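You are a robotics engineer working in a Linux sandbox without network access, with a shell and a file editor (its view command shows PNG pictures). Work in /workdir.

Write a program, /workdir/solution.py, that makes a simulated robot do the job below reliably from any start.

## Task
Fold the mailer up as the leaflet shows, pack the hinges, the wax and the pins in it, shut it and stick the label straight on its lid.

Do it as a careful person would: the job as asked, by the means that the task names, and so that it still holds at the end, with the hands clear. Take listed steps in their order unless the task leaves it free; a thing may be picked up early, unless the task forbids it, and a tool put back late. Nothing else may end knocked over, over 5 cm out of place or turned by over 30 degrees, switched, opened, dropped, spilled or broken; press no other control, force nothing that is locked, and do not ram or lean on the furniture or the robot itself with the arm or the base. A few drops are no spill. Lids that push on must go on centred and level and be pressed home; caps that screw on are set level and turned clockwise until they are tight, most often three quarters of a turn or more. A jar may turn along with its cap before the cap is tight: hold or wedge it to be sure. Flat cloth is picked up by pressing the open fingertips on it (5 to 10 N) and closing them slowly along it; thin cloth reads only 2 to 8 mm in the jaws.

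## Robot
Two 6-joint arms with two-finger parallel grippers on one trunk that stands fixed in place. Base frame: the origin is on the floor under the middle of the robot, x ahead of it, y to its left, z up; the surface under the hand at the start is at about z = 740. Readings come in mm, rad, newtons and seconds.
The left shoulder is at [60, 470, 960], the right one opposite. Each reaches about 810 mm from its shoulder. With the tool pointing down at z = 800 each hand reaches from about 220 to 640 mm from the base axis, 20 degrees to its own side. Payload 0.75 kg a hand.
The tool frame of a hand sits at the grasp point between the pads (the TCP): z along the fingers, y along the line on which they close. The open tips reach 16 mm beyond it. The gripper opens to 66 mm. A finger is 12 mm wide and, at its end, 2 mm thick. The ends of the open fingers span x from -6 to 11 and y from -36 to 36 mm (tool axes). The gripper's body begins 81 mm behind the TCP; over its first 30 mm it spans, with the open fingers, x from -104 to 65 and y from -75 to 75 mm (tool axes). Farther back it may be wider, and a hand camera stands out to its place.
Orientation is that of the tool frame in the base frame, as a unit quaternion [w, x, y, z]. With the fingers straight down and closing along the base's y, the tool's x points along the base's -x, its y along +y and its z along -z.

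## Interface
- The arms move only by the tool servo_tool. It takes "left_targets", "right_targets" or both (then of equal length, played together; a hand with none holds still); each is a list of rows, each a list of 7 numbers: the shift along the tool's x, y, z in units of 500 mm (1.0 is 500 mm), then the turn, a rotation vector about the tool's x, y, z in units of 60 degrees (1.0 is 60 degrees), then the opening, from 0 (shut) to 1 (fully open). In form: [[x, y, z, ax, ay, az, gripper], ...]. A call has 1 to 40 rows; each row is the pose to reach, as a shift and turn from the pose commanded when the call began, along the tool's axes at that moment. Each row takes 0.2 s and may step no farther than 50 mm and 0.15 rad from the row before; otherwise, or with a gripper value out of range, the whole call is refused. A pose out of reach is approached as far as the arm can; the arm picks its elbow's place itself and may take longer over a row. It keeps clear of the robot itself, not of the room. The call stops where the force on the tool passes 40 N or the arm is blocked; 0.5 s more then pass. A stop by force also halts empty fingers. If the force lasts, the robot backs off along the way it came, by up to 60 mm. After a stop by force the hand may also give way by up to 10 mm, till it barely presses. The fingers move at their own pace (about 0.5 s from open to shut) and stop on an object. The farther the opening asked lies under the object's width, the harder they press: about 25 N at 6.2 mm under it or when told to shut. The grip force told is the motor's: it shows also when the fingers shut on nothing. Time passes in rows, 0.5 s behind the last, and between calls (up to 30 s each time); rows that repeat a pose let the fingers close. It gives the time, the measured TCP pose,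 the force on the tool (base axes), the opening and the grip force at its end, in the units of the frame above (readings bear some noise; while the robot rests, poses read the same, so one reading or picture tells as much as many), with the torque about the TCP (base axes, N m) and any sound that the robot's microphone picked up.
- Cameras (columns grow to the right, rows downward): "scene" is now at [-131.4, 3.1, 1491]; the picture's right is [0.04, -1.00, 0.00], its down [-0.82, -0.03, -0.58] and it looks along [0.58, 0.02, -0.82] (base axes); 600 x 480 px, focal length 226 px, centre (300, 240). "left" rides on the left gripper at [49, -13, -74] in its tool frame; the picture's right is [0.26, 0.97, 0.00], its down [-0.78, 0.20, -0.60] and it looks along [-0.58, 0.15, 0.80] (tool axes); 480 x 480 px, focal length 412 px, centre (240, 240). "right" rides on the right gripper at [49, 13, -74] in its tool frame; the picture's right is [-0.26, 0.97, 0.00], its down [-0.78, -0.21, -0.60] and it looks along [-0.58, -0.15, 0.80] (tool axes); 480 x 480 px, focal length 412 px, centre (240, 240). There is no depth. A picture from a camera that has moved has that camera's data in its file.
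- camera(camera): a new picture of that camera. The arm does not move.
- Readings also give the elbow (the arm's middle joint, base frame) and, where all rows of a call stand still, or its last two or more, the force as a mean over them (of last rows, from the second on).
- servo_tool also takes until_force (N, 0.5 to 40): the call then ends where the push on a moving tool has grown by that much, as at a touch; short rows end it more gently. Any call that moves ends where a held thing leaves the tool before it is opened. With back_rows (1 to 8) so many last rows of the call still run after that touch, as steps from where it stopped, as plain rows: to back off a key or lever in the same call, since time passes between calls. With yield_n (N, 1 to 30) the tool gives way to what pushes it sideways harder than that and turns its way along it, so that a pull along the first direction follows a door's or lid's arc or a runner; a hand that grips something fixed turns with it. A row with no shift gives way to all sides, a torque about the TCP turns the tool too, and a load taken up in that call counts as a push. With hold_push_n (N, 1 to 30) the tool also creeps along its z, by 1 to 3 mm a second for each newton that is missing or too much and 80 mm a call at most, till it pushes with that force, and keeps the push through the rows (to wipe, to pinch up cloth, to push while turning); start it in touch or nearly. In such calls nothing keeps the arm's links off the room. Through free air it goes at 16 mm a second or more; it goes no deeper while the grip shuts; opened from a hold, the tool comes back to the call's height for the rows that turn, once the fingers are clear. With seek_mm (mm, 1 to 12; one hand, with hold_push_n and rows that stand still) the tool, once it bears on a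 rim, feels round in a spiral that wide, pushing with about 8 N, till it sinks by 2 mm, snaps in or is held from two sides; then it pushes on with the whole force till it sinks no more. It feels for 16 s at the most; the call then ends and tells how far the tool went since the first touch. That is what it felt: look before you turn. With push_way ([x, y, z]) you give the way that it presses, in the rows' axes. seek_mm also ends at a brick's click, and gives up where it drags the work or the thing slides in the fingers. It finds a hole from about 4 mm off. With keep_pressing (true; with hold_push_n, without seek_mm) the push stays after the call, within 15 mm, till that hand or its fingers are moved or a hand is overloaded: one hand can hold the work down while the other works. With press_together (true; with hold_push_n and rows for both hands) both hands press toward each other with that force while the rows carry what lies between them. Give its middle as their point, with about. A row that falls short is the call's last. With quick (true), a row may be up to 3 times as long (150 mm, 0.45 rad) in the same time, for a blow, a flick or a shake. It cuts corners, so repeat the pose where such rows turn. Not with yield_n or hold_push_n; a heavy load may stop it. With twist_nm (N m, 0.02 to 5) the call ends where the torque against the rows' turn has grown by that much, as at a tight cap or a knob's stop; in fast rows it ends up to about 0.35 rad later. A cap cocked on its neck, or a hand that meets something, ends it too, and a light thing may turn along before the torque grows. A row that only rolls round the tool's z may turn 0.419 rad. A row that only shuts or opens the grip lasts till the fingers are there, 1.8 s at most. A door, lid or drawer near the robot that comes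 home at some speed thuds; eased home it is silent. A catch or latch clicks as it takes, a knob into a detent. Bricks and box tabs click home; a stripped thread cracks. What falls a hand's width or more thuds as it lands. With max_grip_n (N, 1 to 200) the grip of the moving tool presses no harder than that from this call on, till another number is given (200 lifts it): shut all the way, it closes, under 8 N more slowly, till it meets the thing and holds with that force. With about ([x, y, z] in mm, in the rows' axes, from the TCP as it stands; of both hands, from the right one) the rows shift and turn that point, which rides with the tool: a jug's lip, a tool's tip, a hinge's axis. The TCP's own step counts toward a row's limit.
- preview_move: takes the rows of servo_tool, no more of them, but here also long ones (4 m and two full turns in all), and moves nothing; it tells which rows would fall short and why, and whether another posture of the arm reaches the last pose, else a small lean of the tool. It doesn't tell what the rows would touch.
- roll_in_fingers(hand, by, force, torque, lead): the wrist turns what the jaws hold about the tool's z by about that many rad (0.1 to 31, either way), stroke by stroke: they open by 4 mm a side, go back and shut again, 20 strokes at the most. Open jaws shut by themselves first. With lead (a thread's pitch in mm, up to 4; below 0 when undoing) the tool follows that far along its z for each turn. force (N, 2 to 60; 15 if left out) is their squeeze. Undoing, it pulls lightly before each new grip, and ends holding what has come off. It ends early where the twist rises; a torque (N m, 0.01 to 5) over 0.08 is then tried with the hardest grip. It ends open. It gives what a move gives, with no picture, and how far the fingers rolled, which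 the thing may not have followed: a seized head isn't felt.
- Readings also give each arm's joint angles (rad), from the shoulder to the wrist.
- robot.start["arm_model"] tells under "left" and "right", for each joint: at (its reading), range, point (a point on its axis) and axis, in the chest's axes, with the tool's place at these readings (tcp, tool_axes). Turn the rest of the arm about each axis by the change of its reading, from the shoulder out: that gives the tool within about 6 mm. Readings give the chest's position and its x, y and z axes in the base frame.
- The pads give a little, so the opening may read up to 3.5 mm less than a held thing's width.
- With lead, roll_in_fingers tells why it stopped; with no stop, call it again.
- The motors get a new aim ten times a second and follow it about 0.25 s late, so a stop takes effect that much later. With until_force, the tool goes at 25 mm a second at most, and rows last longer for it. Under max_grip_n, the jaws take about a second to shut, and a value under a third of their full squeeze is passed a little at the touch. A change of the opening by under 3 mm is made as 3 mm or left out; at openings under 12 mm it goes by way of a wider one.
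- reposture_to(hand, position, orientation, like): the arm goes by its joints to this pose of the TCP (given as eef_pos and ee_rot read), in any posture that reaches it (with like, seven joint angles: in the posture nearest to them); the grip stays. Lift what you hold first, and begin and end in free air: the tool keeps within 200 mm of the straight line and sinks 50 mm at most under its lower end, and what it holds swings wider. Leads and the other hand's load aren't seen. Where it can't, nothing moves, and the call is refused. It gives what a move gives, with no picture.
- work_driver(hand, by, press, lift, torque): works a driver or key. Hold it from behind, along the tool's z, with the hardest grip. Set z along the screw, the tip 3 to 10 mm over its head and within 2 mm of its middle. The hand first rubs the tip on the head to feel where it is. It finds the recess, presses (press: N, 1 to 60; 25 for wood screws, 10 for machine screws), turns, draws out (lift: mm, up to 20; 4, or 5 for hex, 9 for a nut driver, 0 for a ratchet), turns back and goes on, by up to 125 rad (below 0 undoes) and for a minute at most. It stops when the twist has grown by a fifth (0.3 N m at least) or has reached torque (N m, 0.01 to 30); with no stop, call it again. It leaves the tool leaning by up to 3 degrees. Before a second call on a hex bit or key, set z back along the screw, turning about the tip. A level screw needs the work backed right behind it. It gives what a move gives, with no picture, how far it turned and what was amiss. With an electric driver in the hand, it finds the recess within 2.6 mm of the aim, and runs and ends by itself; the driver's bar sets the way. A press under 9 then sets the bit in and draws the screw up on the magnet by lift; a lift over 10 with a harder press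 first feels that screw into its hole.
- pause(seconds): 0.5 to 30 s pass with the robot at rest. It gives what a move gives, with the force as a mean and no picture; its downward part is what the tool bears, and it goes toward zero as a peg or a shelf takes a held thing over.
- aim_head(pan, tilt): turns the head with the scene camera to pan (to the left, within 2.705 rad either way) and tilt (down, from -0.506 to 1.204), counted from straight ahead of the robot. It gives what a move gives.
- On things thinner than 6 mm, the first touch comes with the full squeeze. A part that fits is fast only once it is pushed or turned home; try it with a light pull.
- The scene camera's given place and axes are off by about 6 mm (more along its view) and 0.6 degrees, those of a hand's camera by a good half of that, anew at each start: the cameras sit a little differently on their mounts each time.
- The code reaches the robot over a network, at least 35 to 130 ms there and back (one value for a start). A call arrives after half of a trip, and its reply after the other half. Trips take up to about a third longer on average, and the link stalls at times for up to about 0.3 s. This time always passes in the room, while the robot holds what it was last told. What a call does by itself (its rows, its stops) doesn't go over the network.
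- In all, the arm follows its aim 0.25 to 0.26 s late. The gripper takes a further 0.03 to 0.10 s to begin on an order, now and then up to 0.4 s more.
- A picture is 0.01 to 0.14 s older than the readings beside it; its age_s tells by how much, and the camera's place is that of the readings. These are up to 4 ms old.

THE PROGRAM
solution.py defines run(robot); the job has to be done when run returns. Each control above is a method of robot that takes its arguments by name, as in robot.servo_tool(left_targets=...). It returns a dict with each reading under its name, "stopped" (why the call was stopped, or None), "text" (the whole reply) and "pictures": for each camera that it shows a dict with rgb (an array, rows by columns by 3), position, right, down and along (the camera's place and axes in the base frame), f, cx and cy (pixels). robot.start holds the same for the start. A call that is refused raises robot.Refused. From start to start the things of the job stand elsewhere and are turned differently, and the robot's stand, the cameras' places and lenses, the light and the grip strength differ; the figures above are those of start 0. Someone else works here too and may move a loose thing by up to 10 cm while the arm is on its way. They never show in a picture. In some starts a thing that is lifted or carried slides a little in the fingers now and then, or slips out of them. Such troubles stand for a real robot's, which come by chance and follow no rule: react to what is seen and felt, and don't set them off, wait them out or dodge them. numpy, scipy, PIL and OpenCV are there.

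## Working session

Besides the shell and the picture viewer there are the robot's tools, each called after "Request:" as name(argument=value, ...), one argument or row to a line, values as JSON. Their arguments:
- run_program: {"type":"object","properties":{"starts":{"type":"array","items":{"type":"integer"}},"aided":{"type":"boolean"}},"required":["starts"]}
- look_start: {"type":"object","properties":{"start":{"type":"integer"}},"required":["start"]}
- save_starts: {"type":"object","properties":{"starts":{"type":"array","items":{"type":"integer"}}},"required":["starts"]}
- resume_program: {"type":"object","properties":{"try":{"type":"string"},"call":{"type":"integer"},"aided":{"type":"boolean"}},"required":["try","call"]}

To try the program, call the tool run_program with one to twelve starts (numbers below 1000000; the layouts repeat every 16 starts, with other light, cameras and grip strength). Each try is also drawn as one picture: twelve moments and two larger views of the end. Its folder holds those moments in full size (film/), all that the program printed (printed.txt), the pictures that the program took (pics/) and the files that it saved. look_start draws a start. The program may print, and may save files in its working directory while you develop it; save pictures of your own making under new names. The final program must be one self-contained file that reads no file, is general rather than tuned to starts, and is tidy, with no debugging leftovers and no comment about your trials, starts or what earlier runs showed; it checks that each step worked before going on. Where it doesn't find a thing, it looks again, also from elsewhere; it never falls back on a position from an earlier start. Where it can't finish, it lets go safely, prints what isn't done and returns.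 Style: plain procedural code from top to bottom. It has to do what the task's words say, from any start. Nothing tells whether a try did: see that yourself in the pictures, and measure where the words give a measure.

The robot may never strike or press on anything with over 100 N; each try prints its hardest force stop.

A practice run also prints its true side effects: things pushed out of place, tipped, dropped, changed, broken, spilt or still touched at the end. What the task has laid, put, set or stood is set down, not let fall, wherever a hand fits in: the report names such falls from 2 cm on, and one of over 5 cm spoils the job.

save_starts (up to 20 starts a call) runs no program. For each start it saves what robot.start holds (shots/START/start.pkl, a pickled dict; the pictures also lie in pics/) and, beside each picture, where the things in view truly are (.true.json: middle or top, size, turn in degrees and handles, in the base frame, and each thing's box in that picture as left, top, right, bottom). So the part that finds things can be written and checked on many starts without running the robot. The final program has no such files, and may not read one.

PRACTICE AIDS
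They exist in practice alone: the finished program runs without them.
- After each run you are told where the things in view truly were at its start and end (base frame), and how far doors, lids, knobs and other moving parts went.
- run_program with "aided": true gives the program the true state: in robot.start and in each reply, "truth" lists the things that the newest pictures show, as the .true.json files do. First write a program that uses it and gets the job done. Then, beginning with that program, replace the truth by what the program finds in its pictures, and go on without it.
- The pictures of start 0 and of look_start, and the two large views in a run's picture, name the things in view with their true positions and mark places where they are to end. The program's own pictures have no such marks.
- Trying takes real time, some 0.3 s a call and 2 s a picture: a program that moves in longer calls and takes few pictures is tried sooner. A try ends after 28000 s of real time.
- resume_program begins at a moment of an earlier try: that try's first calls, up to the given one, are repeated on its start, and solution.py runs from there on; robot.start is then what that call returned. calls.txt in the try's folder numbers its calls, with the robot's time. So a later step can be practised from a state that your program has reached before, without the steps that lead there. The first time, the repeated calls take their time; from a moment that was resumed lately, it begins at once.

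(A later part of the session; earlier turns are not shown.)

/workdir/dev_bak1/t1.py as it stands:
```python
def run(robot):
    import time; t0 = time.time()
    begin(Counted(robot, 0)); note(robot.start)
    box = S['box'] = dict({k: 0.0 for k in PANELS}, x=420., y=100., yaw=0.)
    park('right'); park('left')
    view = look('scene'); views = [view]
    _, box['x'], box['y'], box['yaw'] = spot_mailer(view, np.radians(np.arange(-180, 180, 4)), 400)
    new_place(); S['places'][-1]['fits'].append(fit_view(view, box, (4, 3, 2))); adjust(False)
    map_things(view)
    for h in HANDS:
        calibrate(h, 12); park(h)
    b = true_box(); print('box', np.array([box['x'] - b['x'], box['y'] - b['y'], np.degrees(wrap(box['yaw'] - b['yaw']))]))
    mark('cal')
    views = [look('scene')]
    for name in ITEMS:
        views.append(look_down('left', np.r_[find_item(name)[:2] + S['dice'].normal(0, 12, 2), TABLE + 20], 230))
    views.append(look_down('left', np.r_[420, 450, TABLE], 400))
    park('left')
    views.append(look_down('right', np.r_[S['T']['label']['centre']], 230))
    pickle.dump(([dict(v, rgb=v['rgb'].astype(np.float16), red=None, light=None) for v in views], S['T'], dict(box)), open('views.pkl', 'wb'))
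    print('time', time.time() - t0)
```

```bash
cd /workdir; python dev/sm.py '113_*' "PINCH_UP ..inner" ROLL_SIDE | sed 's/FOLD_EAR.*ear[-+,a-z ]* \([jS=]\)/EAR \1/; s/PINCH_UP inner[-+][, a-z+]*r[-+]/PIN/' | tr -d '\n' | sed 's/==/\n==/g'
```

```text
== 113_start16 328 PIN jl9/9>380,15,-105 =(381 14 -105) =(385 16 -106) i+16 366 PINCH_UP inner- jr8/8>455,45,-52 =(447 46 -55) =(448 47 -54) i-19 403 EAR jr6/6>410,45,-90 =(413 47 -90) Sl2N[-1 2 2] (412 46 -90) be-146 =(411 44 -90) be-86 455 EAR Sl2N[0 -2 0] (410 44 -90) fr70 fe-144 =(408 41 -90) fr70 fe-86 488 EAR jr13/23>410,45,8 =(410 43 7) jr9/11>410,45,75 =(410 40 75) ba68 li-32 Sl1N[1 2 -1] (409 39 75) ba73 be+145 =(408 36 75) ba73 be+86 566 EAR jl2/2>395,30,82 =(394 25 83) Sl1N[2 -2 1] (393 25 83) fe+143 =(392 23 83) fe+86 617 SQUARE_UP front, back =(392 23 83) fr76 ba82 fe+81 be+77 628 SQUARE_UP front =(392 23 83) fe+76 be+69
== 113_start18 315 PIN jr15/15>380,15,-105 =(382 8 -105) =(386 10 -107) i+18 355 PINCH_UP inner- jl6/6>410,15,-68 =(416 15 -67) =(418 14 -67) i-18 389 EAR jr4/4>410,15,-90 =(414 13 -91) Sl3N[-1 3 1] (414 12 -91) ba72 be-148 =(412 10 -91) ba72 be-87 441 EAR jl2/2>410,15,-90 =(415 13 -90) Sl2N[-1 -1 -1] (415 13 -90) fr73 fe-145 =(415 13 -90) fr73 fe-86 491 EAR jr15/22>395,30,22 =(397 26 22) jl8/8>395,30,75 =(400 29 75) Sl2N[1 2 -1] (400 29 75) be+148 =(399 27 75) be+87 561 EAR Sl2N[1 -2 2] (398 27 75) fe+143 =(398 26 75) fe+86 594 SQUARE_UP front, back =(397 26 75) fr80 ba83 fe+69 be+70 605 SQUARE_UP front =(397 28 76)
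== 113_start19 346 PIN jr7/7>440,45,142 =(437 48 143) =(437 45 142) i+17 382 PINCH_UP inner- jr11/11>395,0,60 =(396 1 61) =(397 5 61) i-18 418 EAR Sl2N[2 0 -2] (397 4 61) be+143 =(396 2 61) be+85 446 EAR jr19/22>380,45,-82 =(379 45 -82) Sl0N[0 2 1] (379 45 -82) ba70 be-146 =(378 45 -82) ba70 be-86 499 EAR jl2/2>380,30,-98 =(378 32 -97) Sl2N[-1 -1 0] (377 31 -96) fr67 fe-139 =(377 30 -96) fr67 fe-82 552 FOLD_EAR front ear+ 555 BACK_OUT 555 END (377 30 -96) front:67 ba
== 113_start25 377 PIN jl10/10>410,15,112 397 UNSEEN l  27. -48. -21.5  (4 =(419 -1 143) jr2/2>425,15,142 =(433 13 142) =(433 11 142) i+18 439 PINCH_UP inner- jr17/17>380,15,60 =(394 10 60) ba80 =(394 10 60) i-18 474 EAR Sl1N[1 0 -2] (394 9 60) ba76 be+144 =(392 7 60) ba76 be+86 505 EAR jl17/23>335,75,-60 =(342 73 -60) jl6/6>350,45,-105 =(355 57 -96) Sl2N[-2 2 1] (354 57 -96) be-146 =(353 55 -96) be-86 570 EAR jl2/2>350,45,-105 =(360 46 -105) Sl1N[0 -1 0] (359 45 -105) fr76 fe-146 =(358 43 -105) fr76 fe-86 619 EAR jl8/9>365,165,-82 =(372 160 -83) jl2/2>350,180,-82 =(357 179 -83) Sr2N[-1 0 0] (357 179 -83) fe+144 =(354 181 -83) fe+83 688 SQUARE_UP front, back =(354 181 -83) fr84 ba85
== 113_start27 305 PIN jr6/6>425,30,142 =(434 30 143) ba78 =(436 27 142) i+17 337 PINCH_UP inner- jl17/22>455,75,-98 =(457 79 -97) jl5/5>455,45,-60 =(458 50 -59) =(462 49 -58) i-18 386 EAR jl9/11>365,75,-120 =(374 78 -119) fr66 ba72 jr3/3>335,60,-112 =(337 63 -112) li-33 Sl0N[-2 1 2] (336 63 -112) be-144 =(335 61 -112) be-84 463 EAR Sl2N[-2 -2 -1] (334 60 -112) fe-139 =(333 59 -112) fe-82 497 EAR jr8/26>380,60,-165 =(388 56 -165) jl11/19>410,75,112 =(414 78 114) jl8/8>395,60,52 =(397 63 53) Sl2N[1 0 -1] (396 62 53) be+142 =(395 59 53) be+84 588 EAR jr14/20>395,135,-45 =(396 137 -44) jl5/5>350,195,-82 =(355 198 -82) Sr2N[2 2 0] (354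 198 -82) fe+137 =(353 199 -82) fe+81 653 SQUARE_UP front, back =(352 199 -82) fr71 ba83 665 SQUARE_UP front =(352 199 -82) fe-76
== 113_start28 340 PIN jl13/14>365,45,-90 =(369 48 -89) ba70 =(372 53 -91) i+16 380 PINCH_UP inner- =(375 52 -89) i-16 397 EAR Sl1N[-2 2 -1] (374 52 -89) be-143 =(373 49 -89) be-84 430 EAR jr14/23>395,30,15 =(396 29 15) jl9/9>410,0,82 =(414 3 83) Sl2N[0 2 0] (414 3 83) be+146 =(413 1 83) be+87 500 EAR Sl0N[0 -1 1] (413 1 83) fr72 fe+142 =(413 0 83) fr72 fe+83 531 EAR jr13/24>395,30,172 ! row 19 (right hand): the held thing left the tool [] =(426 60 152) li-31 jl14/14>410,0,-105 =(414 -1 -105) Sl2N[-1 -2 0] (413 -3 -105) fe-142 =(411 -6 -105) fe-84 601 SQUARE_UP front, back =(411 -6 -105) fr81 ba79 fe+72 be+80 611 SQUARE_UP front, back =(412 -8 -104) fe+67 be+75
== 113_start31 332 PIN jr7/7>440,45,142 =(448 50 143) =(459 36 142) i+4 367 PIN =(461 32 141) i+21 383 PINCH_UP inner- jr11/11>380,15,68 =(390 12 68) =(391 14 67) i-16 419 EAR Sl1N[2 0 -1] (390 12 67) ba73 be+141 =(388 10 67) ba73 be+83 445 EAR jr20/24>380,45,-75 =(384 46 -73) jl5/5>365,30,-105 =(371 30 -104) ba69 li-32 Sl2N[-1 0 2] (369 28 -103) be-143 =(368 28 -103) be-85 i+25 519 EAR Sl1N[1 -2 0] (367 27 -103) fr68 fe-145 =(367 27 -103) fr68 fe-86 552 FOLD_EAR front ear+ 555 BACK_OUT 555 END (367 27 -103) front:68 b
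== 113_start5 371 PIN jl9/9>380,15,-105 =(390 18 -104) =(394 18 -106) i+17 407 PINCH_UP inner- jl6/6>410,15,-68 =(419 8 -80) =(421 12 -79) i-16 443 EAR Sl3N[0 3 1] (420 11 -79) ba71 be-144 =(419 10 -79) ba71 be-85 i+21 471 EAR jr19/21>395,15,60 =(402 14 60) Sl2N[2 1 -1] (401 13 60) be+142 =(400 11 60) be+84 519 EAR jl4/4>380,45,82 =(393 47 83) Sl1N[1 -2 1] (392 46 83) fr74 fe+144 =(390 44 82) fe+86 566 EAR jl23/23>410,0,-105 =(420 2 -105) fr78 Sl2N[-1 -2 -1] (420 1 -105) fe-144 =(418 -1 -105) fe-85 617 SQUARE_UP front, back =(418 -1 -105) fr84 ba80 fe+71 be+73 629 SQUARE_UP back =(418 -1 -105) be+68
== 113_start7 367 PIN jl9/9>380,15,-105 =(380 12 -105) =(386 15 -107) i+18 401 PINCH_UP inner- jl6/6>395,0,-68 =(395 -3 -67) =(398 -5 -67) i-17 439 EAR jr5/5>410,60,-90 =(409 58 -90) Sl3N[0 4 2] (408 56 -90) ba71 be-148 =(408 55 -90) ba71 be-88 496 EAR Sl1N[2 -2 0] (407 55 -90) fr72 fe-148 =(406 54 -90) fr72 fe-86 531 EAR jr14/22>410,30,15 =(411 28 14) jr9/9>410,0,82 =(410 -4 82) Sl2N[-1 2 -1] (409 -5 82) be+150 =(407 -8 82) be+89 599 EAR Sl1N[1 -2 1] (407 -9 82) fe+141 =(405 -11 82) fe+84 630 SQUARE_UP front, back =(405 -11 82) fr79 ba82 fe+68 be+73 645 SQUARE_UP front =(406 -9 82)
== 113_start8 
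```

```bash
cd /workdir; wc -l dev/p*_*.py dev/dbg.py dev/t1.py; ls runs | tail -15; df -h /workdir | tail -1
```

```text
   145 dev/p1_kin.py
   193 dev/p2_move.py
    75 dev/p3_model.py
   277 dev/p4_see.py
   130 dev/p5_plan.py
   265 dev/p6_jobs.py
   113 dev/p7_look.py
   354 dev/p8_fold.py
   218 dev/p91_label.py
    33 dev/p99_run.py
   132 dev/p9_pack.py
   176 dev/dbg.py
     1 dev/t1.py
  2112 total
110_start2
110_start5
110_start7
111_start7
112_start5
113_start16
113_start18
113_start19
113_start25
113_start27
113_start28
113_start31
113_start5
113_start7
113_start8
/dev/vda        252G  4.4G   77G   6% /
```

```bash
cd /workdir; cat dev/p2_move.py
```

```text
def begin(robot):
    S.update(robot=robot, reply=robot.start, cal={'scene': np.zeros(6)}, places=[], clicks=0, unsure=set(), trained=[], items={},
             green={name: np.array([-0.18, -0.1]) for name in PRIOR}, warmth={name: [] for name in PRIOR},
             dice=np.random.default_rng(1), sent={}, aim={}, grip={}, push={}, way={}, trim={}, bent={}, mount={})
    for h in HANDS:
        p, R = read_pose(robot.start, h)
        pic = robot.start['pictures'][h]
        S['cal'][h] = np.zeros(18)
        S['grip'][h], S['way'][h], S['trim'][h] = 1.0, np.zeros(6), np.zeros(6)
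        S['mount'][h] = (R.T @ (pic['position'] - p), R.T @ pic_axes(pic))
        take_stock(h)


def take_stock(h):
    """At the start and after a stop, a hand's command is known only roughly, from where the hand is."""
    S['aim'][h], S['push'][h], S['bent'][h] = joints(h), np.zeros(3), np.zeros(6)
    S['sent'][h] = fk(h, S['aim'][h] - 0.75 * sag(S['aim'][h]))
    S['unsure'].add(h)


def set_anew(h):
    """In free air: gives the robot a command that is known exactly."""
    q = S['aim'][h] - sag(S['aim'][h])
    p, R = S['sent'][h] = fk(h, q)
    call('reposture_to', hand=h, position=p.tolist(), orientation=np.roll(Rot.from_matrix(R).as_quat(), 1).tolist(), like=np.insert(q, 2, 0).tolist())
    S['unsure'].remove(h)


def call(tool, **arguments):
    """Uses one of the robot's controls, keeps its readings, and counts the clicks that were heard."""
    S['reply'] = getattr(S['robot'], tool)(**arguments)
    S['clicks'] += S['reply']['text'].count('click')
    return S['reply']


def pic_axes(pic):
    return Rot.from_matrix(np.array([pic['right'], pic['down'], pic['along']]).T).as_matrix()


def aimed(h):
    return true_fk(h, S['aim'][h])


def at(point, R, tool_point=TIP, grip=None, push=(0, 0, 0)):
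    """A way point: a point of the tool at a point of the room, pushing there with a force (N)."""
    return np.asarray(point, float) - R @ tool_point, R, grip, np.asarray(push, float), tool_point


def trace(h, points, step, after=None):
    """Rows of joint angles, opening and extra deflection along straight lines through the way points."""
    q, grip, push = after[:3] if after else (S['aim'][h], S['grip'][h], S['push'][h])
    p, R = true_fk(h, q)
    rows = []
    for p1, R1, grip1, push1, tool_point in points:
        spin = logm(R.T @ R1)
        a, b = p + R @ tool_point, p1 + R1 @ tool_point
        n = int(np.ceil(max(1, np.linalg.norm(b - a) / step, np.linalg.norm(spin) / min(0.11, step / 120), np.linalg.norm(push1 - push) / 4)))
        grip = grip if grip1 is None else grip1
        for t in np.arange(1, n + 1) / n:
            Rt, force = R @ expm(spin * t), push + (push1 - push) * t
            q = true_ik(h, a + (b - a) * t - Rt @ tool_point, Rt, q)
            rows.append((q, grip, force, jacobian(h, q, tool_point)[:3].T @ force / 1000 / STIFFNESS))
        p, R, push = p1, R1, push1
    return rows


def bearable(h, q, way, deflection):
    """The share of a push that can be given without a stop for force, since the joints' friction counts toward that."""
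    friction, push = 1000 * np.linalg.lstsq(jacobian(h, q).T, (STIFFNESS * [LAG * way, deflection]).T, rcond=None)[0][:3].T
    return next((share for share in (1, 0.9, 0.8, 0.7, 0.6) if np.linalg.norm(friction + share * push) < 33), 0.5)


def lead(h, rows):
    """Poses to command for the rows: each joint is led by the lag that its friction causes, and by what its weight and the push bend it."""
    (p0, R0), q0, bent, way, steps = S['sent'][h], S['aim'][h], S['bent'][h], S['way'][h], []
    for (q, grip, force, deflection), (next_q, *_) in zip(rows, rows[1:] + rows[-1:]):
        motion = 3 * (next_q - q0) if force.any() else q - q0
        way = np.clip(way + (motion + 0.3 * (deflection - bent)) / np.radians(0.06), -1, 1)
        p, R = fk(h, q + way * LAG - sag(q) + S['trim'][h] + deflection * bearable(h, q, way, deflection))
        spin = logm(R0.T @ R)
        n = int(max(np.linalg.norm(p - p0) / 48, np.linalg.norm(spin) / 0.145)) + 1
        steps += [(p0 + (p - p0) * t, R0 @ expm(spin * t), min(float(grip), 1)) for t in np.arange(1, n + 1) / n]
        p0, R0, q0, bent = p, R, q, deflection
    S['aim'][h], S['way'][h], S['grip'][h], S['push'][h], S['bent'][h] = q, way, grip, force, bent
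    return steps


def play(rows, **options):
    """Sends each hand its rows, spread over the same time. Tells whether all were played."""
    steps = {h: lead(h, rows[h]) for h in rows}
    count = max(map(len, steps.values()))
    for first in range(0, count, 40):
        targets = {}
        for h in steps:
            (p0, R0), part = S['sent'][h], [steps[h][k * len(steps[h]) // count] for k in range(first, min(first + 40, count))]
            targets[h + '_targets'] = [[*map(float, R0.T @ (p - p0) / 500), *map(float, logm(R0.T @ R) / np.radians(60)), grip] for p, R, grip in part]
            S['sent'][h] = part[-1][:2]
        reply = call('servo_tool', **targets, **options)
        if reply['stopped'] or 'short by' in reply['text']:
            return halted(rows, reply)
    return True


def halted(moving, reply):
    """A hand that lost what it held or fell short can go on; a stop by force is a bump."""
    stop = reply['stopped'] or ''
    for h in HANDS:
        if h in moving or h in stop:
            take_stock(h)
        elif stop:
            S['unsure'].add(h)
    if 'limit' in stop or 'blocked' in stop:
        raise Bumped(stop)
    return False


def together(points, step=9):
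    return play({h: trace(h, points[h], step) for h in points})


def move(h, *points, step=25, **options):
    return play({h: trace(h, points, step)}, **options)


def settle(h, tolerance=0.8, tries=3):
    """In free air: steers the joints on to their aim."""
    goal = S['aim'][h]
    for k in range(tries):
        q = joints(h)
        if np.linalg.norm(fk(h, goal)[0] - fk(h, q)[0]) < tolerance:
            break
        short = np.sign(goal - q) == np.sign(S['way'][h])
        S['trim'][h] = S['trim'][h] + np.clip(goal - q, -0.02, 0.02) * short
        S['aim'][h] = q
        play({h: [(goal, S['grip'][h], np.zeros(3), np.zeros(6))]})
    S['trim'][h] = np.zeros(6)


def jaws(h, width, force=200):
    """Only opens or shuts the grip, and gives the opening that it comes to."""
    S['grip'][h] = width / 66
    return call('servo_tool', **{h + '_targets': [[0, 0, 0, 0, 0, 0, width / 66]]}, max_grip_n=force)[h + '_gripper_width']


def wait(seconds):
    call('pause', seconds=seconds)


def travel(h, *points, lift=None, step=25, **options):
    """Rises till the hand is over all that is near, crosses by turning the joints, and comes down through the way points."""
    height = max(rims(S['box'])[0][:, 2].max() + 25, TABLE + 110)
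    lift = lift or (lambda p, R: height - (p + np.vstack([BODY, TIP]) @ R.T)[:, 2].min())

    def lifted(p, R):
        return p + UP * max(lift(p, R), 0), R

    q0, q1 = true_ik(h, *lifted(*aimed(h)), S['aim'][h]), true_ik(h, *lifted(*points[0][:2]))
    n = int(np.ceil(max(1, np.abs(q1 - q0) @ [14, 12, 10, 8, 8, 7.5] * 0.75, np.abs(q1 - q0).max() * 9)))
    middles = np.linspace(q0, q1, n + 1)
    poses = [true_fk(h, q) for q in middles]
    lifts = np.array([lift(p, R) for p, R in poses])
    lifts = np.maximum((lifts - 12 * np.maximum(np.abs(np.arange(n + 1)[:, None] - np.arange(n + 1)) - 1, 0)).max(1), 0)
    clear = at(poses[0][0] + lifts[0] * UP, poses[0][1], np.zeros(3))
    if h in S['unsure']:
        move(h, clear)
        set_anew(h)
    rows = trace(h, [clear], 30)
    grip = S['grip'][h] if points[0][2] is None else points[0][2]
    rows += [(true_ik(h, p + up * UP, R, q), grip, np.zeros(3), np.zeros(6)) for q, (p, R), up in zip(middles[1:], poses[1:], lifts[1:])]
    return play({h: rows + trace(h, points, step, rows[-1])}, **options)


def park(h):
    home = at([230, 480 * SIDE[h], 1060], DOWN, grip=1)
    if np.linalg.norm(aimed(h)[0] - home[0]) > 25:
        travel(h, home)


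def back_out():
    """Both hands let go, draw back the way they point, and park."""
    for h in sorted(HANDS, key=lambda hand: -where(hand)[2]):
        for _ in range(3):
            try:
                p, R = true_fk(h, joints(h))
                S['trim'][h] = np.zeros(6)
                if p[2] < TABLE + 220:
                    jaws(h, min(S['reply'][h + '_gripper_width'] + 12, 66))
                    move(h, at(p - 3 * R[:, 2], R, np.zeros(3)), at(p - 60 * R[:, 2] + 20 * UP, R, np.zeros(3)), step=12)
                park(h)
                break
            except (Bumped, S['robot'].Refused):
                pass
```

```bash
cd /workdir; cat dev/p3_model.py dev/p6_jobs.py
```

```text
# Panels of the blank: parent, a point of the crease (u, v), the way away from the crease, and the panel's length.
PANELS = {'front': ('floor', (0, -54), (0, -1), 55), 'back': ('floor', (0, 54), (0, 1), 55),
          'lid': ('back', (0, 109), (0, 1), 104.5), 'tuck': ('lid', (0, 213.5), (0, 1), 48.5)}
for end, sign in (('-', -1), ('+', 1)):
    PANELS.update({'front ear' + end: ('front', (95 * sign, -75), (sign, 0), 48), 'back ear' + end: ('back', (95 * sign, 75), (sign, 0), 48),
                   'outer' + end: ('floor', (98 * sign, 0), (sign, 0), 55), 'top' + end: ('outer' + end, (153 * sign, 0), (sign, 0), 7),
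                   'inner' + end: ('top' + end, (160 * sign, 0), (sign, 0), 52), 'wing' + end: ('lid', (87 * sign, 173), (sign, 0), 46)})


def placed(panel, box=None):
    """Turn and shift that take a panel's points from the flat layout (u, v, w over the card's middle) to the room."""
    box = S['box'] if box is None else box
    if panel == 'floor':
        return rot_z(box['yaw']), np.array([box['x'], box['y'], TABLE + 1.5])
    parent, point, way, _ = PANELS[panel]
    R, p = placed(parent, box)
    fold, point = expm(np.radians(box[panel]) * np.array([way[1], -way[0], 0])), np.array([*point, 0.0])
    return R @ fold, p + R @ (point - fold @ point)


def spot(panel, u, v, w=0.0, box=None):
    R, p = placed(panel, box)
    return p + R @ [u, v, w]


def crease(panel, along=0.0, box=None):
    """A point of the crease, the way out over the unfolded panel, the parent's normal and the axis of folding."""
    parent, point, way, _ = PANELS[panel]
    R, p = placed(parent, box)
    out, axis = R @ [*way, 0.0], R @ [way[1], -way[0], 0.0]
    return p + R @ [*point, 0.0] + along * axis, out, R[:, 2], axis


def both_halves(half):
    return half + [(-u, v) for u, v in half[::-1] if u]


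SHAPES = {'floor': both_halves([(98, -54), (98, 54)]), 'front': both_halves([(0, -97), (8, -100), (12, -109), (95, -109), (95, -54)]),
          'back': both_halves([(95, 54), (95, 109)]), 'lid': both_halves([(87, 109), (87, 213.5)]),
          'tuck': both_halves([(83, 213.5), (83, 240), (80, 251), (72, 259), (61, 262)])}
for end, sign in (('-', -1), ('+', 1)):
    EAR = [(95, 56), (143, 58), (143, 90), (120, 104), (95, 106)]
    for name, shape in (('back ear', EAR), ('front ear', [(u, -v) for u, v in EAR]), ('outer', [(98, -54), (153, -54), (153, 54), (98, 54)]),
                        ('top', [(153, -51), (160, -51), (160, 51), (153, 51)]),
                        ('inner', [(160, -51), (212, -48), (212, -39), (214, -38), (214, -18), (212, -17), (212, 17), (214, 18), (214, 38), (212, 39), (212, 48), (160, 51)]),
                        ('wing', [(87, 110), (100, 114), (112, 124), (124, 140), (133, 156), (133, 191), (87, 206)])):
        SHAPES[name + end] = [(u * sign, v) for u, v in shape]


def rim_points(shape, step=4.0):
    """Points along the longer edges of a shape, and the edges' directions there."""
    points, ways = [], []
    for a, b in zip(np.array(shape, float), np.roll(shape, -1, 0)):
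        length = np.linalg.norm(b - a)
        for t in np.linspace(2.5, length - 2.5, int(length / step)) if length > 8 else []:
            points.append([*(a + (b - a) * t / length), 0])
            ways.append([*((b - a) / length), 0])
    return np.array(points), np.array(ways)


RIMS = {panel: rim_points(shape) for panel, shape in SHAPES.items()}
RIM_OWNER = np.concatenate([[panel] * len(RIMS[panel][0]) for panel in RIMS])


def rims(box):
    """All rim points of the mailer in the room, with their edges' directions and their panels' normals."""
    poses = {panel: placed(panel, box) for panel in RIMS}
    return (np.vstack([RIMS[k][0] @ R.T + p for k, (R, p) in poses.items()]), np.vstack([RIMS[k][1] @ R.T for k, (R, p) in poses.items()]),
            np.vstack([np.tile(R[:, 2], (len(RIMS[k][0]), 1)) for k, (R, p) in poses.items()]))


def at_origin(box):
    return dict(box, x=0.0, y=0.0, yaw=0.0)


AZIMUTH = {'front': -90, 'tuck': 90, '-': 180, '+': 0}
ROLLS = (90, -90)


def pad(R, toward, width=66.0):
    """The tip of the finger that lies toward a direction."""
    return np.array([2.0, np.sign(R[:, 1] @ toward) * width / 2, 16.0])


def polar(radius, degrees, across=0.0):
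    z = (radius + 1j * across) * np.exp(1j * np.radians(degrees))
    return np.array([z.real, z.imag])


def by_crease(panel, along):
    """A function that gives the point so far out and up from a crease that lies flat, in the mailer's frame."""
    _, point, way, _ = PANELS[panel]
    start = np.array([point[0] + along * abs(way[1]), point[1] + along * abs(way[0]), 0.0])
    return lambda out, up: start + out * np.array([*way, 0.0]) + up * UP


def pinch_ways(panel):
    """One fingertip on the card inside the crease, the other beyond the flap's edge; then the hand tips over."""
    azimuth, ways = AZIMUTH.get(panel, AZIMUTH.get(panel[-1])), []
    for along in {'front': (-70, -30, 30, 70), 'tuck': (-45, 0, 45)}.get(panel, (-5,)):
        foot = by_crease(panel, along)(PANELS[panel][3] - 61.5, 1.5)
        for roll in ROLLS:
            poses = [lean(azimuth, elevation, roll) for elevation in (87, 107, 125)]
            if poses[0][1, 0] > -0.5:
                ways.append([at(foot, R, pad(poses[0], -rot_z(np.radians(azimuth))[:, 0]), push=-20 * UP) for R in poses])
    return ways


def scoop(point, edge, depth):
    """The fingertip comes down beside a lifted edge and slips under it."""
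    return [(point(out, up), point(-force, 0) - point(0, 0)) for out, up, force in ((edge + 14, 10, 0), (edge + 4, 3, 0), (edge - depth, 3, 0.7))]


def by_lower_finger(place, push, R, width):
    return at(place, R, pad(R, -UP, width), width / 66, push)


def behind(point, lengths, angles, force):
    """The place at the back of the last of a chain of panels, and a push square to that panel."""
    place = sum(polar(length, angle) for length, angle in zip(lengths, angles)) + polar(0, angles[-1], -3.5)
    return point(*place), point(*polar(0, angles[-1], force)) - point(0, 0)


def front_ways(u, roll):
    point, (edge, height) = by_crease('front', u), polar(55, S['box']['front'])
    path = scoop(point, edge, np.clip(0.8 * height - 2, 7, 16))
    path += [behind(point, [r], [a], 4) for r, a in ((40, 34), (41, 50), (43, 70), (43, 95), (43, 120), (44, 137), (45, 148))]
    return [[by_lower_finger(*stage, lean(azimuth, 46, roll), 44) for stage in path] for azimuth in (-90, -110, -70)]


def back_ways():
    """One stroke raises wall and lid by the tuck flap; a second one goes in under the lid and folds the wall itself."""
    point, (edge, height) = by_crease('back', 0), sum(map(polar, (55, 104.5, 48.5), np.cumsum([S['box'][k] for k in ('back', 'lid', 'tuck')])))
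    first = scoop(point, edge, np.clip(0.8 * height - 2, 7, 22))
    first += [behind(point, (55, 104.5, reach), angles, 1) for reach, *angles in ((35, 5, 9, 34), (32, 13, 22, 51), (29, 29, 43, 76), (28, 49, 65, 98), (28, 69, 88, 122), (28, 88, 108, 142))]
    off_flap, under_lid = ([(point(*place), np.zeros(3)) for place in places] for places in (((40, 188), (160, 175), (220, 110)), ((212, 50), (125, 26), (60, 26))))
    second = under_lid + [behind(point, [r], [a], force) for r, a, force in ((40, 60, 2), (44, 90, 5), (46, 110, 5), (46, 128, 6), (47, 140, 8), (47, 150, 9))]
    return [[by_lower_finger(*stage, lean(azimuth, elevation, roll), width) for path, elevation, width in ((first + off_flap, 45, 44), (second, 38, 0)) for stage in path]
            for roll in ROLLS for azimuth in (90, 70, 110)]


def hold_ways(spots, width=0.0, height=1.5):
    """Fingertips on the card at (u, v), with the hand at an azimuth and elevation, in one of some rolls."""
    ways = []
    for u, v, azimuth, elevation, rolls in spots:
        for roll in rolls:
            R = lean(azimuth, elevation, roll)
            lowest = np.array([8.0 if R[2, 0] < -0.05 else -4.0 if R[2, 0] > 0.05 else 2.0, -2 * np.sign(np.round(R[2, 1], 1)), 16.0])
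            ways.append([at([u, v, height], R, lowest, width / 66)])
    return ways


def middle_job():
    """The blank lies where the right hand gets well over it."""
    return [hold_ways([(0, 50, azimuth, 66, (0,)) for azimuth in range(0, 360, 30)], 0, 40), 'right']


def back_job():
    low, high = (hold_ways([(0, -38, azimuth, elevation, ROLLS) for azimuth in (-90, -75, -105)]) for elevation in (52, 72))
    return [back_ways(), [a + b for a, b in zip(low, high)]]


def front_job():
    return tuple([front_ways(45 * s, -90 * s), hold_ways([(-62 * s, 21, 90 + 105 * s, 65, [-90 * s]), (-62 * s, 16, 90 + 90 * s, 74, [-90 * s])])] for s in (1, -1))


def ear_ways(ear):
    """The shut fingertips come in from the side behind an ear, and sweep it round over the floor."""
    sign, fore, now = 1 if ear[-1] == '+' else -1, 1 if ear.startswith('back') else -1, S['box'][ear]
    path = [(85, now - 12, 0), (39, now - 28, 0)] + [(37 - angle / 50, angle, 1.7) for angle in np.linspace(now + 5, 152, 7)]
    ways = []
    for roll in (90 * sign, 180, -90 * sign)[:3 if fore > 0 else 2]:
        ways.append([])
        for radius, angle, force in path:
            (out, inward), push = polar(radius, angle, -5), polar(0, angle, force)
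            swing = np.interp(angle, (0, 152), (-10, 18))
            ways[-1].append(at([sign * (95 + out), fore * (54 - inward), 20], lean(90 - sign * (90 + fore * swing), 43, roll), grip=0, push=[sign * push[0], -fore * push[1], 0]))
    return ways


def side_holds(end):
    sign = 1 if end == '+' else -1
    return hold_ways([(-sign * 40, v, 90 + sign * (90 + swing), 77, (0, -90 * sign)) for v, swing in ((-10, 0), (-5, 25))])


def ear_job(ear):
    return [ear_ways(ear), side_holds(ear[-1])]


def square_ways():
    """The open fingertips on the top edges of the two ears of one end."""
    return [[at([95 * sign, 0, 50], lean(azimuth, elevation, roll), grip=1)] for sign in (-1, 1) for azimuth, elevation in ((0, 90), (0, 76), (180, 76)) for roll in (0, 180)]


def roll_ways(end):
    """The shut fingertips lift the side and roll it over the ears, till the finger's sloping face lies across its ridge."""
    point, (outer, top, inner) = by_crease('outer' + end, 24), (S['box'][panel + end] for panel in ('outer', 'top', 'inner'))
    # Angles of outer wall, top and inner wall; the fingertip's reach up the inner wall and its push; the hand's elevation.
    stages = [(5, top + 5, inner + 10, 42, 1, 48), (14, top + 12, inner + 19, 38, 1, 48), (32, top + 12, inner + 20, 31, 1, 46), (56, top + 8, inner + 14, 24, 1, 42),
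              (75, 8, 28, 18, 1.5, 38), (88, 12, 34, 15, 2, 35), (90, 25, 45, 15, 4, 32), (90, 42, 52, 15, 6, 30)]
    path = [(*place, 48) for place in scoop(point, 62 + polar(52, top + inner)[0], 8)]
    path += [(*behind(point, (55, 7, stage[3]), np.cumsum(stage[:3]), stage[4]), stage[5]) for stage in stages]
    if outer + top + inner > 70:
        # A side that has sprung back is pushed by its ridge instead.
        path = [(point(*polar(55, outer) + [25, 0]), np.zeros(3), 42)]
        path += [(*behind(point, (55, 1), (a, a + 40), 3), 42 - a / 10) for a in np.linspace(min(outer, 80), 90, 5)] + [(point(-4, 58), point(-4, -6) - point(0, 0), 31)]
    path.append((point(-20, 58), point(-4, -13) - point(0, 0), 30))
    return [[at(p, lean(AZIMUTH[end], elevation, roll), grip=0, push=push) for p, push, elevation in path] for roll in ROLLS]


def squeeze_ways(end):
    """The helping hand first holds the floor. Then its lower finger pushes the inner wall down, and the upper one hooks over the ridge."""
    sign, point = 1 if end == '+' else -1, by_crease('outer' + end, -24)
    # The lower fingertip's place, the opening, and the push outward and upward.
    stages = [((-75, 78), 0, (0, 0)), ((-85, 72), 66, (0, 0)), ((-48, 70), 66, (0, 0)), ((-46, 40), 66, (0, -0.5)), ((-37, 27), 66, (1.5, -1.5)),
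              ((-28, 22), 42, (1, -3)), ((-8.5, 21), 28, (0, -5))]
    R = lean(90 + sign * 90, 54, -90 * sign)
    path = [at(point(*place), R, pad(R, -UP, width), width / 66, point(*push) - point(0, 0)) for place, width, push in stages]
    return [hold_ways([(-sign * 32, -14, 90 + sign * 90, 74, [-90 * sign])])[0] + path]


def roll_job(end):
    return [roll_ways(end), squeeze_ways(end)]


def on_card(panel, u, v, w=0.0, **angles):
    """A point of a panel in the mailer's frame, and the panel's axes, with some panels at other angles than now."""
    M, p = placed(panel, dict(at_origin(S['box']), **angles))
    return p + M @ [u, v, w] - UP * (TABLE + 1.5), M


def wing_ways(end):
    """The jaws take a wing by its upper corner and turn it about its crease. Then they go round wing and lid and squeeze the fold shut."""
    sign, wing, box, ways = 1 if end == '+' else -1, 'wing' + end, S['box'], []
    # The front fingertip out from the crease, up the blank and off the lid; the opening.
    squeeze = [(40, 234, 31, 50), (36, 178, 31, 50), (16, 178, 29, 42), (0, 178, 28, 32), (-11, 178, 26, 29), (-19, 178, 22, 24), (-24, 178, 16, 16)]
    for first_pitch in (0, 25):
        for finger in (1, -1):
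            ways.append([])
            for t in np.linspace(0, 1, 7):
                p, M = on_card(wing, sign * 120, 178, lid=box['lid'] + t * (-38 - box['lid']), **{wing: box[wing] + t * (120 - box[wing])})
                pitch = np.radians(first_pitch + t * (24 - first_pitch))
                z = -M @ [sign * np.sin(pitch), np.cos(pitch), 0]
                ways[-1].append(at(p, frame(z, np.cross(finger * M[:, 2], z)), grip=0))
            for out, v, w, width in squeeze:
                p, M = on_card('lid', sign * (87 + out), v, w, lid=-38)
                R = frame(-M[:, 1], np.cross(finger * M[:, 2], -M[:, 1]))
                ways[-1].append(at(p, R, pad(R, M[:, 2], width), width / 66))
    return ways


def wing_job(end):
    load = max([26] + [size[2] for _, size in S['items'].values()]) + 1
    return [wing_ways(end), hold_ways([(0, -12, -90, 60, [0]), (0, -10, -75, 64, [0]), (0, -10, -105, 64, [0])], 66, load)]


def tuck_job():
    """The jaws take the tuck flap by its edge and turn it about its crease; then they carry the lid forward."""
    box, ways = S['box'], []
    stages = np.vstack([np.linspace((box['lid'], box['tuck']), (-38, 108), 7), np.linspace((-25, 95), (22, 52), 5)])
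    for u, pitch in ((0, 0), (-25, -30), (25, 30)):
        for finger in (1, -1):
            ways.append([])
            for lid, tuck in stages:
                p, M = on_card('tuck', u, 242, lid=lid, tuck=tuck)
                z = -M @ [np.sin(np.radians(pitch)), np.cos(np.radians(pitch)), 0]
                ways[-1].append(at(p, frame(z, np.cross(finger * M[:, 2], z)), grip=0, push=-2 * UP))
    return [ways]


def cradle_ways():
    """One open finger stands behind the back wall; the hand rocks about it, so that the other finger brings the lid down."""
    heel, ways = np.array([0.0, 56.5, 43.0]), []
    for finger in (1, -1):
        for tilt in (0, -20, 20, -35, 35):
            ways.append([])
            for lid in (53, 60, 66, 72, 81, 90):
                line = on_card('lid', 0, 109, -2, lid=lid)[0] + np.arange(40, 70, 0.5)[:, None] * on_card('lid', 0, 0, lid=lid)[1][:, 1] - heel
                across = unit(line[np.abs(np.linalg.norm(line, axis=1) - 66).argmin()])
                z = turn(across, tilt) @ np.cross([1, 0, 0], across)
                R = frame(z, np.cross(finger * across, z))
                ways[-1].append(at(heel, R, np.array([2 - 5 * np.sign(np.round(R[2, 0], 1)), -33.0 * finger, 16]), 1))
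    return ways


def shut_job(lid=5, tuck=62):
    """The shut fingertips bear the lid down by its tuck flap. Once the other hand has the lid, they push the flap under it and behind the front wall."""
    lid = min(lid, 50)
    # Angles of lid and flap, the fingertips' place on the flap and off it, and the hand's elevation.
    stages = [(lid, tuck, 228, -24, 66 - lid / 3)] + [(a, tuck + (a - lid) / 8, 228, -3, 66 - a / 3) for a in np.linspace(lid, 50, 4)]
    stages += [(53, tuck, 244, -9, 44), (53, max(tuck, 85), 244, -2.5, 38)] + [(a, b, v, -2.5, 36) for a, b, v in ((53, 100, 244), (53, 115, 244), (60, 114, 243), (66, 112, 240), (71, 108, 238))]
    return [[[at(on_card('tuck', 0, v, w, lid=a, tuck=b)[0], lean(azimuth, elevation, roll), grip=0) for a, b, v, w, elevation in stages]
             for azimuth in (-90, -65, -115) for roll in (0, 90, -90, 180)], cradle_ways()]


def lid_press_ways():
    path = [(on_card('lid', 0, 198, w, lid=lid)[0], -force * UP) for lid, w, force in ((66, -25, 0), (70, -2, 1), (80, -2, 4), (90, -2, 8))]
    return [[at(p, lean(azimuth, elevation, roll), grip=0, push=push) for p, push in path] for azimuth in (-90, -45, -135) for elevation in (75, 55) for roll in (0, 90, -90)]


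def flap_grips(panel, u, v, pitches):
    """The jaws round the free edge of a standing panel."""
    grips = []
    for pitch in pitches:
        for finger in (1, -1):
            p, M = on_card(panel, u, v)
            z = -M @ [np.sin(np.radians(pitch)), np.sign(v) * np.cos(np.radians(pitch)), 0]
            grips.append(at(p, frame(z, np.cross(finger * M[:, 2], z)), grip=0))
    return grips


def pin_points(h, pin, places):
    """For the mailer at each place: the shut fingertips on a point of its card, with the hand leaning toward its shoulder."""
    tips = np.c_[places[:, :2], np.full(len(places), TABLE + 3)] + rot_z(places[:, 2]) @ [*pin, 0]
    x, y, _ = (tips - shoulder(h)).T
    R, tip = rot_z(np.arctan2(y, x)) @ rot_y(-np.interp(np.hypot(x, y), (450, 650), (0.1, 0.5))) @ DOWN, np.array([8.0, 0, 16])
    return tips - R @ tip, R, 0, np.zeros(3), tip


def slide_holds(places):
    """The holds by which the mailer can be moved as it now is: their kind, each hand's way points at the places, and the strain there."""
    box, holds = S['box'], []
    if box['back'] < 20:
        pins = [(u * sign, v) for sign in (-1, 1) for u, v in [(122, -28), (118, 78), (108, 172)] + [(118, -78)] * (box['front'] < 6)]
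        points = {(h, pin): pin_points(h, pin, places) for h in HANDS for pin in pins}
        strains = {key: strain(key[0], p[:, None], R[:, None]) for key, (p, R, *_) in points.items()}
        for a in [('left', pin) for pin in pins]:
            for b in [('right', pin) for pin in pins if np.hypot(*np.subtract(pin, a[1])) > 195]:
                crossed = (110 - (points[a][0] - points[b][0])[:, 1]) / 100 + 0.9
                holds.append(('pins', {'left': points[a], 'right': points[b]}, np.max([strains[a], strains[b], crossed], 0)))
    if box['back'] < 20 or box['lid'] > 80:
        kind, ways = 'fingers', sum(hold_ways([(0, 0, -90, 85, (0, 90, 180, -90))], 66, 55 if box['lid'] > 80 else 1.5), [])
    else:
        kind, ways = 'jaws', [grip for u in (-32, 32) for grip in flap_grips('front', u, -90, (0, -25, 25))] * (box['front'] > 60 and box['lid'] < -10)
        ways += flap_grips('tuck', 0, 240, (0, -30, 30)) * (box['back'] + box['lid'] + box['tuck'] > 35 and not any(map(in_mailer, S['items'].values())))
    for p, R, *rest in ways:
        M = rot_z(places[:, 2])
        points = (np.c_[places[:, :2], np.full(len(places), TABLE + 1.5)] + M @ p, M @ R, *rest)
        holds += [(kind, {h: points}, strain(h, points[0][:, None], points[1][:, None])) for h in S['trained']]
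    return holds
```

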